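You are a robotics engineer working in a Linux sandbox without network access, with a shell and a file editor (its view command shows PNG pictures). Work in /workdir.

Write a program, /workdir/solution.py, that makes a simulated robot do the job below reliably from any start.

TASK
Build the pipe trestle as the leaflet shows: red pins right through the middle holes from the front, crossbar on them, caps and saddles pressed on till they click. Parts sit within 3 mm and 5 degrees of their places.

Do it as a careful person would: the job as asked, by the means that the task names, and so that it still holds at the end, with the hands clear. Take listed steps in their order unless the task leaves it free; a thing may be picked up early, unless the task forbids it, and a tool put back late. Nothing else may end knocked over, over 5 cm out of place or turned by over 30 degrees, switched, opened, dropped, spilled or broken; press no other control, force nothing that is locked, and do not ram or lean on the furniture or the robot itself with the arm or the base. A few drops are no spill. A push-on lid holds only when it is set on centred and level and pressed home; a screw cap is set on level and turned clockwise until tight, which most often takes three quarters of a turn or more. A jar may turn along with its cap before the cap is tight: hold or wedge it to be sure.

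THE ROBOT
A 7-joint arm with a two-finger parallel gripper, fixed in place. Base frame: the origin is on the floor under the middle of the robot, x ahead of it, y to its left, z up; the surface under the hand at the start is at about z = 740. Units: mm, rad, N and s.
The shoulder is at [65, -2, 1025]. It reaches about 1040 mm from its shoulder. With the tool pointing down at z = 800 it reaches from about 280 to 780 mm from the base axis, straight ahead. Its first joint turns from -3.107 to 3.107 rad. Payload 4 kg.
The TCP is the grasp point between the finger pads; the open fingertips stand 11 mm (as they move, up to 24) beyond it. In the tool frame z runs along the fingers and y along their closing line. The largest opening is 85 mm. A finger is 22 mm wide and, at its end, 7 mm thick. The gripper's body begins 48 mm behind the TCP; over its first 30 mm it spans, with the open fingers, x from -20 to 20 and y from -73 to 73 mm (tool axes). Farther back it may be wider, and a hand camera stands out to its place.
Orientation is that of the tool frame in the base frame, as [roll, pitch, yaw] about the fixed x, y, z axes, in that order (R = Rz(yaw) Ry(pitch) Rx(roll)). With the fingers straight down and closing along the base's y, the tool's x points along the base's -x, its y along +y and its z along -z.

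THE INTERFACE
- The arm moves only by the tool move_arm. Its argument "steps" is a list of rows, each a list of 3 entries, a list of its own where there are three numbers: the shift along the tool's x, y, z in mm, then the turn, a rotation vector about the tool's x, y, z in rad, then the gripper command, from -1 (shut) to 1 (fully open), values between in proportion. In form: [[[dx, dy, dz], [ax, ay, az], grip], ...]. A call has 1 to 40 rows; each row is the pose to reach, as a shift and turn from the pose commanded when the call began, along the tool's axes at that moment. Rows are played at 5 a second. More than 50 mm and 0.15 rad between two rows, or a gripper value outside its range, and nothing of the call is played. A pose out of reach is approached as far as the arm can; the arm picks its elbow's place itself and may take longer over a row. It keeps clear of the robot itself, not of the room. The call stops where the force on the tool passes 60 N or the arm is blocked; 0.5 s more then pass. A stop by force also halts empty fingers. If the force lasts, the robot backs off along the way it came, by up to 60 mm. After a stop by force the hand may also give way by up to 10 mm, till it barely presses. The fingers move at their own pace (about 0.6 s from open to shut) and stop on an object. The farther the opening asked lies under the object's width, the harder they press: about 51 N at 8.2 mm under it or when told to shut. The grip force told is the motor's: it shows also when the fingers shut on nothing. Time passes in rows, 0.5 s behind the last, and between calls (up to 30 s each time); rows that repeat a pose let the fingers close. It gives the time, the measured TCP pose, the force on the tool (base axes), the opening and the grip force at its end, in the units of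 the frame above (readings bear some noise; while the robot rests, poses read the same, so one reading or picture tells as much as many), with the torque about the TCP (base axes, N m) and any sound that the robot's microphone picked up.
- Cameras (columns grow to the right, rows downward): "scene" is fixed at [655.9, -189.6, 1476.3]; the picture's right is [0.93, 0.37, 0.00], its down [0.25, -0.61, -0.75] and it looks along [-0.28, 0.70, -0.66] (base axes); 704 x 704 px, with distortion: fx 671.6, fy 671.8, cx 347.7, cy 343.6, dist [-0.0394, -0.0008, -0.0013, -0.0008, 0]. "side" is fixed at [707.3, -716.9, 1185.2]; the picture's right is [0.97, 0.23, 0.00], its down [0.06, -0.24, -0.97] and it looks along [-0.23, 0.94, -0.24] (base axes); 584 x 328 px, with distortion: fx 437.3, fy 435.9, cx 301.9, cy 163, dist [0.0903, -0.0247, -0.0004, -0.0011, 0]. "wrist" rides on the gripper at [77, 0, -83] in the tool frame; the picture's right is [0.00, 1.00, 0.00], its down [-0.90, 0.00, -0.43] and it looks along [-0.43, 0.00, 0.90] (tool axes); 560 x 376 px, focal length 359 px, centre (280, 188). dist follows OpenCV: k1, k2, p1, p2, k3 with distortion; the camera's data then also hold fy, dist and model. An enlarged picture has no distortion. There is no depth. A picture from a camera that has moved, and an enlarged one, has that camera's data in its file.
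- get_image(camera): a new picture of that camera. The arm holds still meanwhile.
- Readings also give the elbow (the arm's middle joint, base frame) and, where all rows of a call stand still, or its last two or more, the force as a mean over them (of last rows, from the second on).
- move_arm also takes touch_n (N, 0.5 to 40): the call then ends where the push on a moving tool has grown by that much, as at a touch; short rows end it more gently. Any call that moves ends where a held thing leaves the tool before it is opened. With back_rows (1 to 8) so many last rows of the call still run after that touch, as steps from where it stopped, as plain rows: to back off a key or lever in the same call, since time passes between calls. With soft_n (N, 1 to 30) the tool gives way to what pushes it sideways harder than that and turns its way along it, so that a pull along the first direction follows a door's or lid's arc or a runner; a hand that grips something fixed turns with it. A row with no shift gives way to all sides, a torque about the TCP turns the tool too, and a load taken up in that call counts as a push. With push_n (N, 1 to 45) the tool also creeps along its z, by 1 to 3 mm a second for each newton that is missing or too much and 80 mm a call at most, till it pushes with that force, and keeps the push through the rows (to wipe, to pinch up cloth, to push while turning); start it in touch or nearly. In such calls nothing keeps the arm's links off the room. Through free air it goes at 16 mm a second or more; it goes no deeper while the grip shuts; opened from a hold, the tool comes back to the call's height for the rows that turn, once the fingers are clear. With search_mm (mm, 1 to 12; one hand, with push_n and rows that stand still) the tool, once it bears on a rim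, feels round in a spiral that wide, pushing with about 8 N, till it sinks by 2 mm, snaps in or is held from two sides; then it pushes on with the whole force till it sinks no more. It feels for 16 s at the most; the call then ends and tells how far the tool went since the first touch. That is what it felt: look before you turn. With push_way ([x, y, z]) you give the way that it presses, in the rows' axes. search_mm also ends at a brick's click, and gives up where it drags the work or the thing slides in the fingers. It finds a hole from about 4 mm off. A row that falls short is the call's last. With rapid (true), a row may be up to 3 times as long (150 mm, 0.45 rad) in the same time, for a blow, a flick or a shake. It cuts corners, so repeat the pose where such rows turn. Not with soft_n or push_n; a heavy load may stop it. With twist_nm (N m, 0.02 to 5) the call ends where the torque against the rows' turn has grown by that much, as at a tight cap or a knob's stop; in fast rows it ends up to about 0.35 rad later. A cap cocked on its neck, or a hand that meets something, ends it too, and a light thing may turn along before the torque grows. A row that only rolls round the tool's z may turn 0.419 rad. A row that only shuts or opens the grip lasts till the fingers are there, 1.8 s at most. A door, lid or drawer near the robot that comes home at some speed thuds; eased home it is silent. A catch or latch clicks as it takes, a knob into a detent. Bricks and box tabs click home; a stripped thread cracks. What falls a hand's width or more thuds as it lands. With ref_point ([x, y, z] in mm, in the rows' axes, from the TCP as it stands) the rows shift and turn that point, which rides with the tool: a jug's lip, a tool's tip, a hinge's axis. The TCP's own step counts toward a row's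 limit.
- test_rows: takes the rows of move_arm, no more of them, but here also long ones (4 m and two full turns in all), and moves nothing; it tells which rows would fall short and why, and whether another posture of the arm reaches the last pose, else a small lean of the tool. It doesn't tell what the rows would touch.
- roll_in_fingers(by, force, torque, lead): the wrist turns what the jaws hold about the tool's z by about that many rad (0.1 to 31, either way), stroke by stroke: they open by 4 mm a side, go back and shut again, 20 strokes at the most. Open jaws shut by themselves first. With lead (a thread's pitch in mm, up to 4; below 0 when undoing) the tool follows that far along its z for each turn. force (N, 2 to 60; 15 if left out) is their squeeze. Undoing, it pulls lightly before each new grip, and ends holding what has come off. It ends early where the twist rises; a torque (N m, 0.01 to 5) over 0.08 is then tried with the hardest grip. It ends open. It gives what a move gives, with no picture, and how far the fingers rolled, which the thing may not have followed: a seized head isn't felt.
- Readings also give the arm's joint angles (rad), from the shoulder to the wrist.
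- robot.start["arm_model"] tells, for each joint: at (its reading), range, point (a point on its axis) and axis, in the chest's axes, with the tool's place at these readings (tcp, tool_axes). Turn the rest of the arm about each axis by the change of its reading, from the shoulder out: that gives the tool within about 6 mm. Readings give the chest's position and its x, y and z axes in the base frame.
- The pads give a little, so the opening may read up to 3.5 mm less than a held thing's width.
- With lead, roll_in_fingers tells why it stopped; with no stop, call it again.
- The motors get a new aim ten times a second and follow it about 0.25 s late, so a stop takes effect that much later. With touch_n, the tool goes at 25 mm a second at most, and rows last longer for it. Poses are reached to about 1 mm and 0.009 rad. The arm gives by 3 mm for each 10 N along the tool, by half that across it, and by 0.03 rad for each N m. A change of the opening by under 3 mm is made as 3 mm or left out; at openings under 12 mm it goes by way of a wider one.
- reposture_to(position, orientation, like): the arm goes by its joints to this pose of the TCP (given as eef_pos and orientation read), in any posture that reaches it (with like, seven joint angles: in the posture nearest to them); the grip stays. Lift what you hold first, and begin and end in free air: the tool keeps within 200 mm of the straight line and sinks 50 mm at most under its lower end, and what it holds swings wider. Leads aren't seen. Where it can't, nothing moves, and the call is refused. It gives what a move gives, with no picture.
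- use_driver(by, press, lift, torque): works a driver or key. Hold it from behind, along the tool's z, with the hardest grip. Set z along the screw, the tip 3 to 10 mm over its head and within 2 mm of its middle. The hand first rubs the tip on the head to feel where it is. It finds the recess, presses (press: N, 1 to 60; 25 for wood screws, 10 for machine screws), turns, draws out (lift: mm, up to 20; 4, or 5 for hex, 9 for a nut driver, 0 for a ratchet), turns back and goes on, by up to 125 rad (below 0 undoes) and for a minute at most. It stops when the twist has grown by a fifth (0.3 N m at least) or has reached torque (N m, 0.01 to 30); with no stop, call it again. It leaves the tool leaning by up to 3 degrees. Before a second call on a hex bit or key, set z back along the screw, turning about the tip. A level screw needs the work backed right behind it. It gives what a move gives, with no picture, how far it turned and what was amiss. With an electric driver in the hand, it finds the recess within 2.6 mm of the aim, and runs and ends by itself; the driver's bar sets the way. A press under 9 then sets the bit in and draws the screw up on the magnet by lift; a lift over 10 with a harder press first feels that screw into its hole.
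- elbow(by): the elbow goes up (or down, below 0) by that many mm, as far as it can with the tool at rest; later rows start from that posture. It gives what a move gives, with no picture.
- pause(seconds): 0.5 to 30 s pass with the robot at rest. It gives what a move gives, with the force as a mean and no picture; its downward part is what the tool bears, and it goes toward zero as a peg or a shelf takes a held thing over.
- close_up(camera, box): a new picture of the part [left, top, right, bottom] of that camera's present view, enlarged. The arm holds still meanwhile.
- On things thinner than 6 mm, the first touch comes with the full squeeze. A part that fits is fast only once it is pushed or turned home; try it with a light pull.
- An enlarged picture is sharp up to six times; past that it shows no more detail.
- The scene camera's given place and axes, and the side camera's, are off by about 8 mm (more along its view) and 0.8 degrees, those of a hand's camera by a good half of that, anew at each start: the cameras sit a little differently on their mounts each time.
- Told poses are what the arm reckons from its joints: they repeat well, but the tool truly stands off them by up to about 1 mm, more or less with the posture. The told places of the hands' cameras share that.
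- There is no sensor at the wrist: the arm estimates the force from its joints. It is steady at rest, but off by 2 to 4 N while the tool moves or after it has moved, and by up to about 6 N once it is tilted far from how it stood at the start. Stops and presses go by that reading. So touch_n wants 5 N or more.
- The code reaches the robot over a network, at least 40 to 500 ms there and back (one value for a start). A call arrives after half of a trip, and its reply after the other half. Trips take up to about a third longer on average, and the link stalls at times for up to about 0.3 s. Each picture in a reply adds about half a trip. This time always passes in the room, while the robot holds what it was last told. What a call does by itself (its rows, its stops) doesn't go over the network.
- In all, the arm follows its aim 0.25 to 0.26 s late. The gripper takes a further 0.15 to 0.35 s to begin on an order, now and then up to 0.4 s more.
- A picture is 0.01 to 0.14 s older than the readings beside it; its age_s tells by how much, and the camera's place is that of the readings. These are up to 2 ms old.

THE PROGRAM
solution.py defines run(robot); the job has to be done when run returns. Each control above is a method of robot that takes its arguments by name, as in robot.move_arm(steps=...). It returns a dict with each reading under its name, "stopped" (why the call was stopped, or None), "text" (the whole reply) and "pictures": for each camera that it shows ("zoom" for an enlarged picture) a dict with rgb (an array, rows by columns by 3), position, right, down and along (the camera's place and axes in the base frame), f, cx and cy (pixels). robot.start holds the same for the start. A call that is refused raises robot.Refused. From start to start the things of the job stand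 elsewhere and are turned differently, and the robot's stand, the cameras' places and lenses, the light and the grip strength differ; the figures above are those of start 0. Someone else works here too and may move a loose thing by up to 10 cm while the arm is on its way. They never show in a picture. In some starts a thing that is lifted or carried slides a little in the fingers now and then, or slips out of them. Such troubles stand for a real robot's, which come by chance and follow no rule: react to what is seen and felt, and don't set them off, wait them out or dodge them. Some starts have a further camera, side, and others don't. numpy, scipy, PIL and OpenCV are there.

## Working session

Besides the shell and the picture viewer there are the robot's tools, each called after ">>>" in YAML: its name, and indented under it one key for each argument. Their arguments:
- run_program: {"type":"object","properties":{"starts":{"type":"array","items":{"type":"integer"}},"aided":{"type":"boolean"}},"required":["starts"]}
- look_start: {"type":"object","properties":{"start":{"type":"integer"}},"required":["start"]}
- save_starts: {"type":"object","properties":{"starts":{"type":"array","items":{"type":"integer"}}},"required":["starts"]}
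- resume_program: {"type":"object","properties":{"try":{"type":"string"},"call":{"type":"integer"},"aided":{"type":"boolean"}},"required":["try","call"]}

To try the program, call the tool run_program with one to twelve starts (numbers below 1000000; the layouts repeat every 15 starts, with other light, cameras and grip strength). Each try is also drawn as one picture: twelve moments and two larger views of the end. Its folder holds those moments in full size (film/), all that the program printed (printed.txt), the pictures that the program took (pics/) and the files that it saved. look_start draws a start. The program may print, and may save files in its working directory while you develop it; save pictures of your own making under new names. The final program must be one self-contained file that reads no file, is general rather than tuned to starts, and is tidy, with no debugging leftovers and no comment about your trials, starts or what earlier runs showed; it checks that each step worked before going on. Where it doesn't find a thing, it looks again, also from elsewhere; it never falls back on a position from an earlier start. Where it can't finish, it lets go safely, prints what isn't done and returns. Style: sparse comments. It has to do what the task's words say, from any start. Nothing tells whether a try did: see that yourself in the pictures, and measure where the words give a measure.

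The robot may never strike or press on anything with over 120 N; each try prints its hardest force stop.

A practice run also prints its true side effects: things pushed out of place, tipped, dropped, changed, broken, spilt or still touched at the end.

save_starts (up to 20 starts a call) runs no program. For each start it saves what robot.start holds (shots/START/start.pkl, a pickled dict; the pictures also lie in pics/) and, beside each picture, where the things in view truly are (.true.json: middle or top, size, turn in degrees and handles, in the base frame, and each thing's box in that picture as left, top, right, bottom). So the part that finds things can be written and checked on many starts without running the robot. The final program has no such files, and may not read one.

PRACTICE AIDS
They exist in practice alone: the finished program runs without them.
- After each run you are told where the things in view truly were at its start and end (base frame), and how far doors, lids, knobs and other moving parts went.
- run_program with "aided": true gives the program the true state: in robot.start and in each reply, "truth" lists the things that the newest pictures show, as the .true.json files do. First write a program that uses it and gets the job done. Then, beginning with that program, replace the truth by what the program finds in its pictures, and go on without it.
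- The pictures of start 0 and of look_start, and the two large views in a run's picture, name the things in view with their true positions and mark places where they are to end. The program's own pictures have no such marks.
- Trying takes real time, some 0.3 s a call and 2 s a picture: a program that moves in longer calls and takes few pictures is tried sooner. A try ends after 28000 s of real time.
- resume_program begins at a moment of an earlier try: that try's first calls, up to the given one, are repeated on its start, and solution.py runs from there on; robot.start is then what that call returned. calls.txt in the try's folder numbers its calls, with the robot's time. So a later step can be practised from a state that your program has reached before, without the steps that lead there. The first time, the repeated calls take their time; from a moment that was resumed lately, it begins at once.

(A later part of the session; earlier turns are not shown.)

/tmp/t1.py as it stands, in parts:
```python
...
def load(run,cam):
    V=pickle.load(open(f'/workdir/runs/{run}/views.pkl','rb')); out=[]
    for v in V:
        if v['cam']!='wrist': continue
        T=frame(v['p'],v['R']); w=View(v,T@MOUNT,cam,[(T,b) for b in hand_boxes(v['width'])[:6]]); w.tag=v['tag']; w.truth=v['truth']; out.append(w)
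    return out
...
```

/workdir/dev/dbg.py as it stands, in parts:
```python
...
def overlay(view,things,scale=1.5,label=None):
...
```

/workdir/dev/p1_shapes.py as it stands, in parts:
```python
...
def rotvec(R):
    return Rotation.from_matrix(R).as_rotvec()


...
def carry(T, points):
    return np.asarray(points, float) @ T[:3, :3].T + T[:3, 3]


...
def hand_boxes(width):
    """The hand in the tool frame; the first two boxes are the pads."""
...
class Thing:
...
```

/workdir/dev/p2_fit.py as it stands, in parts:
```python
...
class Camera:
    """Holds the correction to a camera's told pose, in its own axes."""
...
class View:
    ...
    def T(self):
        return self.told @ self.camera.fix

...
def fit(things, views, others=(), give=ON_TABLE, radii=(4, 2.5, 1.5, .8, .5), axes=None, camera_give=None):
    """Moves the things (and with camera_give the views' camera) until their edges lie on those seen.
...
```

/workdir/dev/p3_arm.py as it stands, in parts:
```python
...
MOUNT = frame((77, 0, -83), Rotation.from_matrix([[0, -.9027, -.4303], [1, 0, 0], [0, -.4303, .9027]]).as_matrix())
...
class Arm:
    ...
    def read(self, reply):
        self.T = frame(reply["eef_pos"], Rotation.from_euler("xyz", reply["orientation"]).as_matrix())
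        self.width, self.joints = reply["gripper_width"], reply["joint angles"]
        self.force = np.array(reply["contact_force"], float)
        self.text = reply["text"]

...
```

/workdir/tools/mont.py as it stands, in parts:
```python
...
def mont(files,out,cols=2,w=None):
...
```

```bash
cd /workdir && cat > /tmp/t2.py <<'E'
exec(open('/workdir/dev/dbg.py').read())
def hv(h):
    cam=Camera(); cam.fix=h['fix']; v=View(h,h['T']@MOUNT,cam,[(h['T'],b) for b in hand_boxes(h['width'])[:6]])
    return v,Thing(h['kind'],h['T']@h['in_hand'])
ims=[]
for s,kinds in ((0,('pin','post')),(37,('pin','crossbar')),(25,('crossbar',)),(18,('cap','post')),(33,('crossbar',))):
    H=pickle.load(open(f'runs/010_start{s}/held.pkl','rb'))
    for k in kinds:
        for i,h in enumerate([h for h in H if h['kind']==k][:4]):
            if i in (1,): continue
            v,t=hv(h); T0=t.T.copy(); R=h['T'][:3,:3]; out=''
            for give in ([.3,.5,8,.003,.0,.005],[8,.5,8,.005,.2,.01]):
                fit([t],[v],[],np.array(give),axes=R,radii=(3,2,1.5,.8,.5,.4))
                out+=' %s %s sc %.2f |'%(R.T@(t.middle-carry(T0,t.shape.middle)),np.degrees(R.T@rotvec(t.T[:3,:3]@T0[:3,:3].T)),t.score)
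            print(s,k,i,out)
            if i in (0,3) and len(ims)<12: ims.append(overlay(v,[t],1))
mont(ims,'/tmp/a.png',4,480)
E
python3 /tmp/t2.py
```

```text
0 pin 0  [-0.11  0.08  0.4 ] [ 0.   -0.   -0.23] sc 0.92 | [-1.11  0.17  1.19] [-0.01  0.6  -0.51] sc 0.92 |
0 pin 2  [0.16 0.21 0.26] [ 0.    0.   -0.21] sc 0.72 | [-1.39  0.78  7.15] [ 0.07 -9.52 -0.04] sc 0.57 |
0 pin 3  [0.01 0.52 0.39] [-0.   -0.    0.07] sc 0.69 | [-1.47  0.6   5.27] [ 0.01 -6.26  0.25] sc 0.76 |
0 post 0  [ 0.05  0.17 -0.09] [ 0.21 -0.   -0.02] sc 0.68 | [-0.07  0.03  0.36] [ 0.41  0.28 -0.04] sc 0.69 |
0 post 2  [0.18 0.27 3.4 ] [ 0.05  0.   -0.02] sc 0.80 | [0.39 0.31 3.44] [ 0.04  0.21 -0.13] sc 0.81 |
0 post 3  [0.04 0.48 3.51] [-0.08 -0.   -0.01] sc 0.74 | [0.09 0.52 3.6 ] [-0.07  0.12 -0.2 ] sc 0.76 |
37 pin 0  [-0.07  0.11  0.6 ] [ 0.    0.   -0.04] sc 0.82 | [-0.78  0.12  1.02] [-0.01  0.66 -0.05] sc 0.87 |
37 pin 2  [0.09 0.12 0.55] [0.   0.   0.01] sc 0.58 | [1.52 0.21 6.37] [  0.01 -16.7    0.06] sc 0.86 |
37 pin 3  [-0.02  0.53  0.41] [0.   0.   0.18] sc 0.72 | [1.21 0.25 6.6 ] [ -0.01 -15.1    0.01] sc 0.82 |
37 crossbar 0  [0.21 0.18 0.34] [ 0.01 -0.    0.  ] sc 0.70 | [ 1.19  0.21 -0.53] [0.01 0.4  0.1 ] sc 0.75 |
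37 crossbar 2  [-0.06  0.12  3.39] [ 0.    0.   -0.01] sc 0.66 | [0.01 0.17 3.09] [-0.01  0.66  0.13] sc 0.68 |
37 crossbar 3  [-0.11  0.2   2.12] [-0.01  0.    0.06] sc 0.73 | [0.4  0.19 2.6 ] [ 0.    1.19 -0.05] sc 0.72 |
25 crossbar 0  [-0.09 -0.45 -0.  ] [-0.02 -0.   -0.05] sc 0.65 | [-0.84 -0.56  0.83] [-0.01 -0.83 -0.09] sc 0.69 |
25 crossbar 2  [-0.14 -0.48  2.39] [-0.01  0.   -0.12] sc 0.69 | [-0.23 -0.48  2.55] [-0.02  0.17 -0.12] sc 0.71 |
25 crossbar 3  [-0.13 -0.5   2.6 ] [-0.02 -0.   -0.11] sc 0.81 | [-0.56 -0.49  2.93] [-0.06 -0.04 -0.09] sc 0.81 |
18 cap 0  [-0.04  0.29 -0.32] [ 0.03  0.   -0.06] sc 0.93 | [-0.59  0.23  0.34] [ 0.06 -0.95 -0.27] sc 0.95 |
18 cap 2  [-0.01  0.29  1.5 ] [ 0.02 -0.   -0.05] sc 0.93 | [-0.57  0.25  2.14] [ 0.04 -0.97 -0.17] sc 0.94 |
18 cap 3  [-0.1   0.27  1.56] [ 0.02 -0.   -0.03] sc 0.79 | [-0.65  0.22  2.23] [ 0.04 -0.94 -0.14] sc 0.83 |
18 post 0  [ 0.03  0.28 -0.86] [ 0.27 -0.   -0.01] sc 0.46 | [ 0.54  0.2  -2.14] [ 0.4   0.17 -0.11] sc 0.48 |
18 post 2  [ 0.14  0.07 -0.67] [ 0.27 -0.   -0.02] sc 0.98 | [ 0.2   0.03 -0.74] [ 0.38 -0.02  0.05] sc 0.98 |
18 post 3  [-0.11 -0.11 -0.46] [0.42 0.   0.06] sc 0.93 | [-0.16 -0.16 -0.46] [ 0.47 -0.05  0.25] sc 0.93 |
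33 crossbar 0  [0.05 0.23 2.04] [-0.   -0.    0.08] sc 0.54 | [-0.03  0.35  2.45] [-0.01 -1.06  0.25] sc 0.55 |
33 crossbar 2  [0.01 0.14 1.17] [-0.    0.    0.03] sc 0.54 | [2.04 0.26 0.41] [-0.01  0.46  0.09] sc 0.59 |
33 crossbar 3  [0.17 0.29 2.05] [ 0.   -0.   -0.08] sc 0.60 | [0.65 0.23 1.61] [-0.02  0.26 -0.11] sc 0.61 |
```

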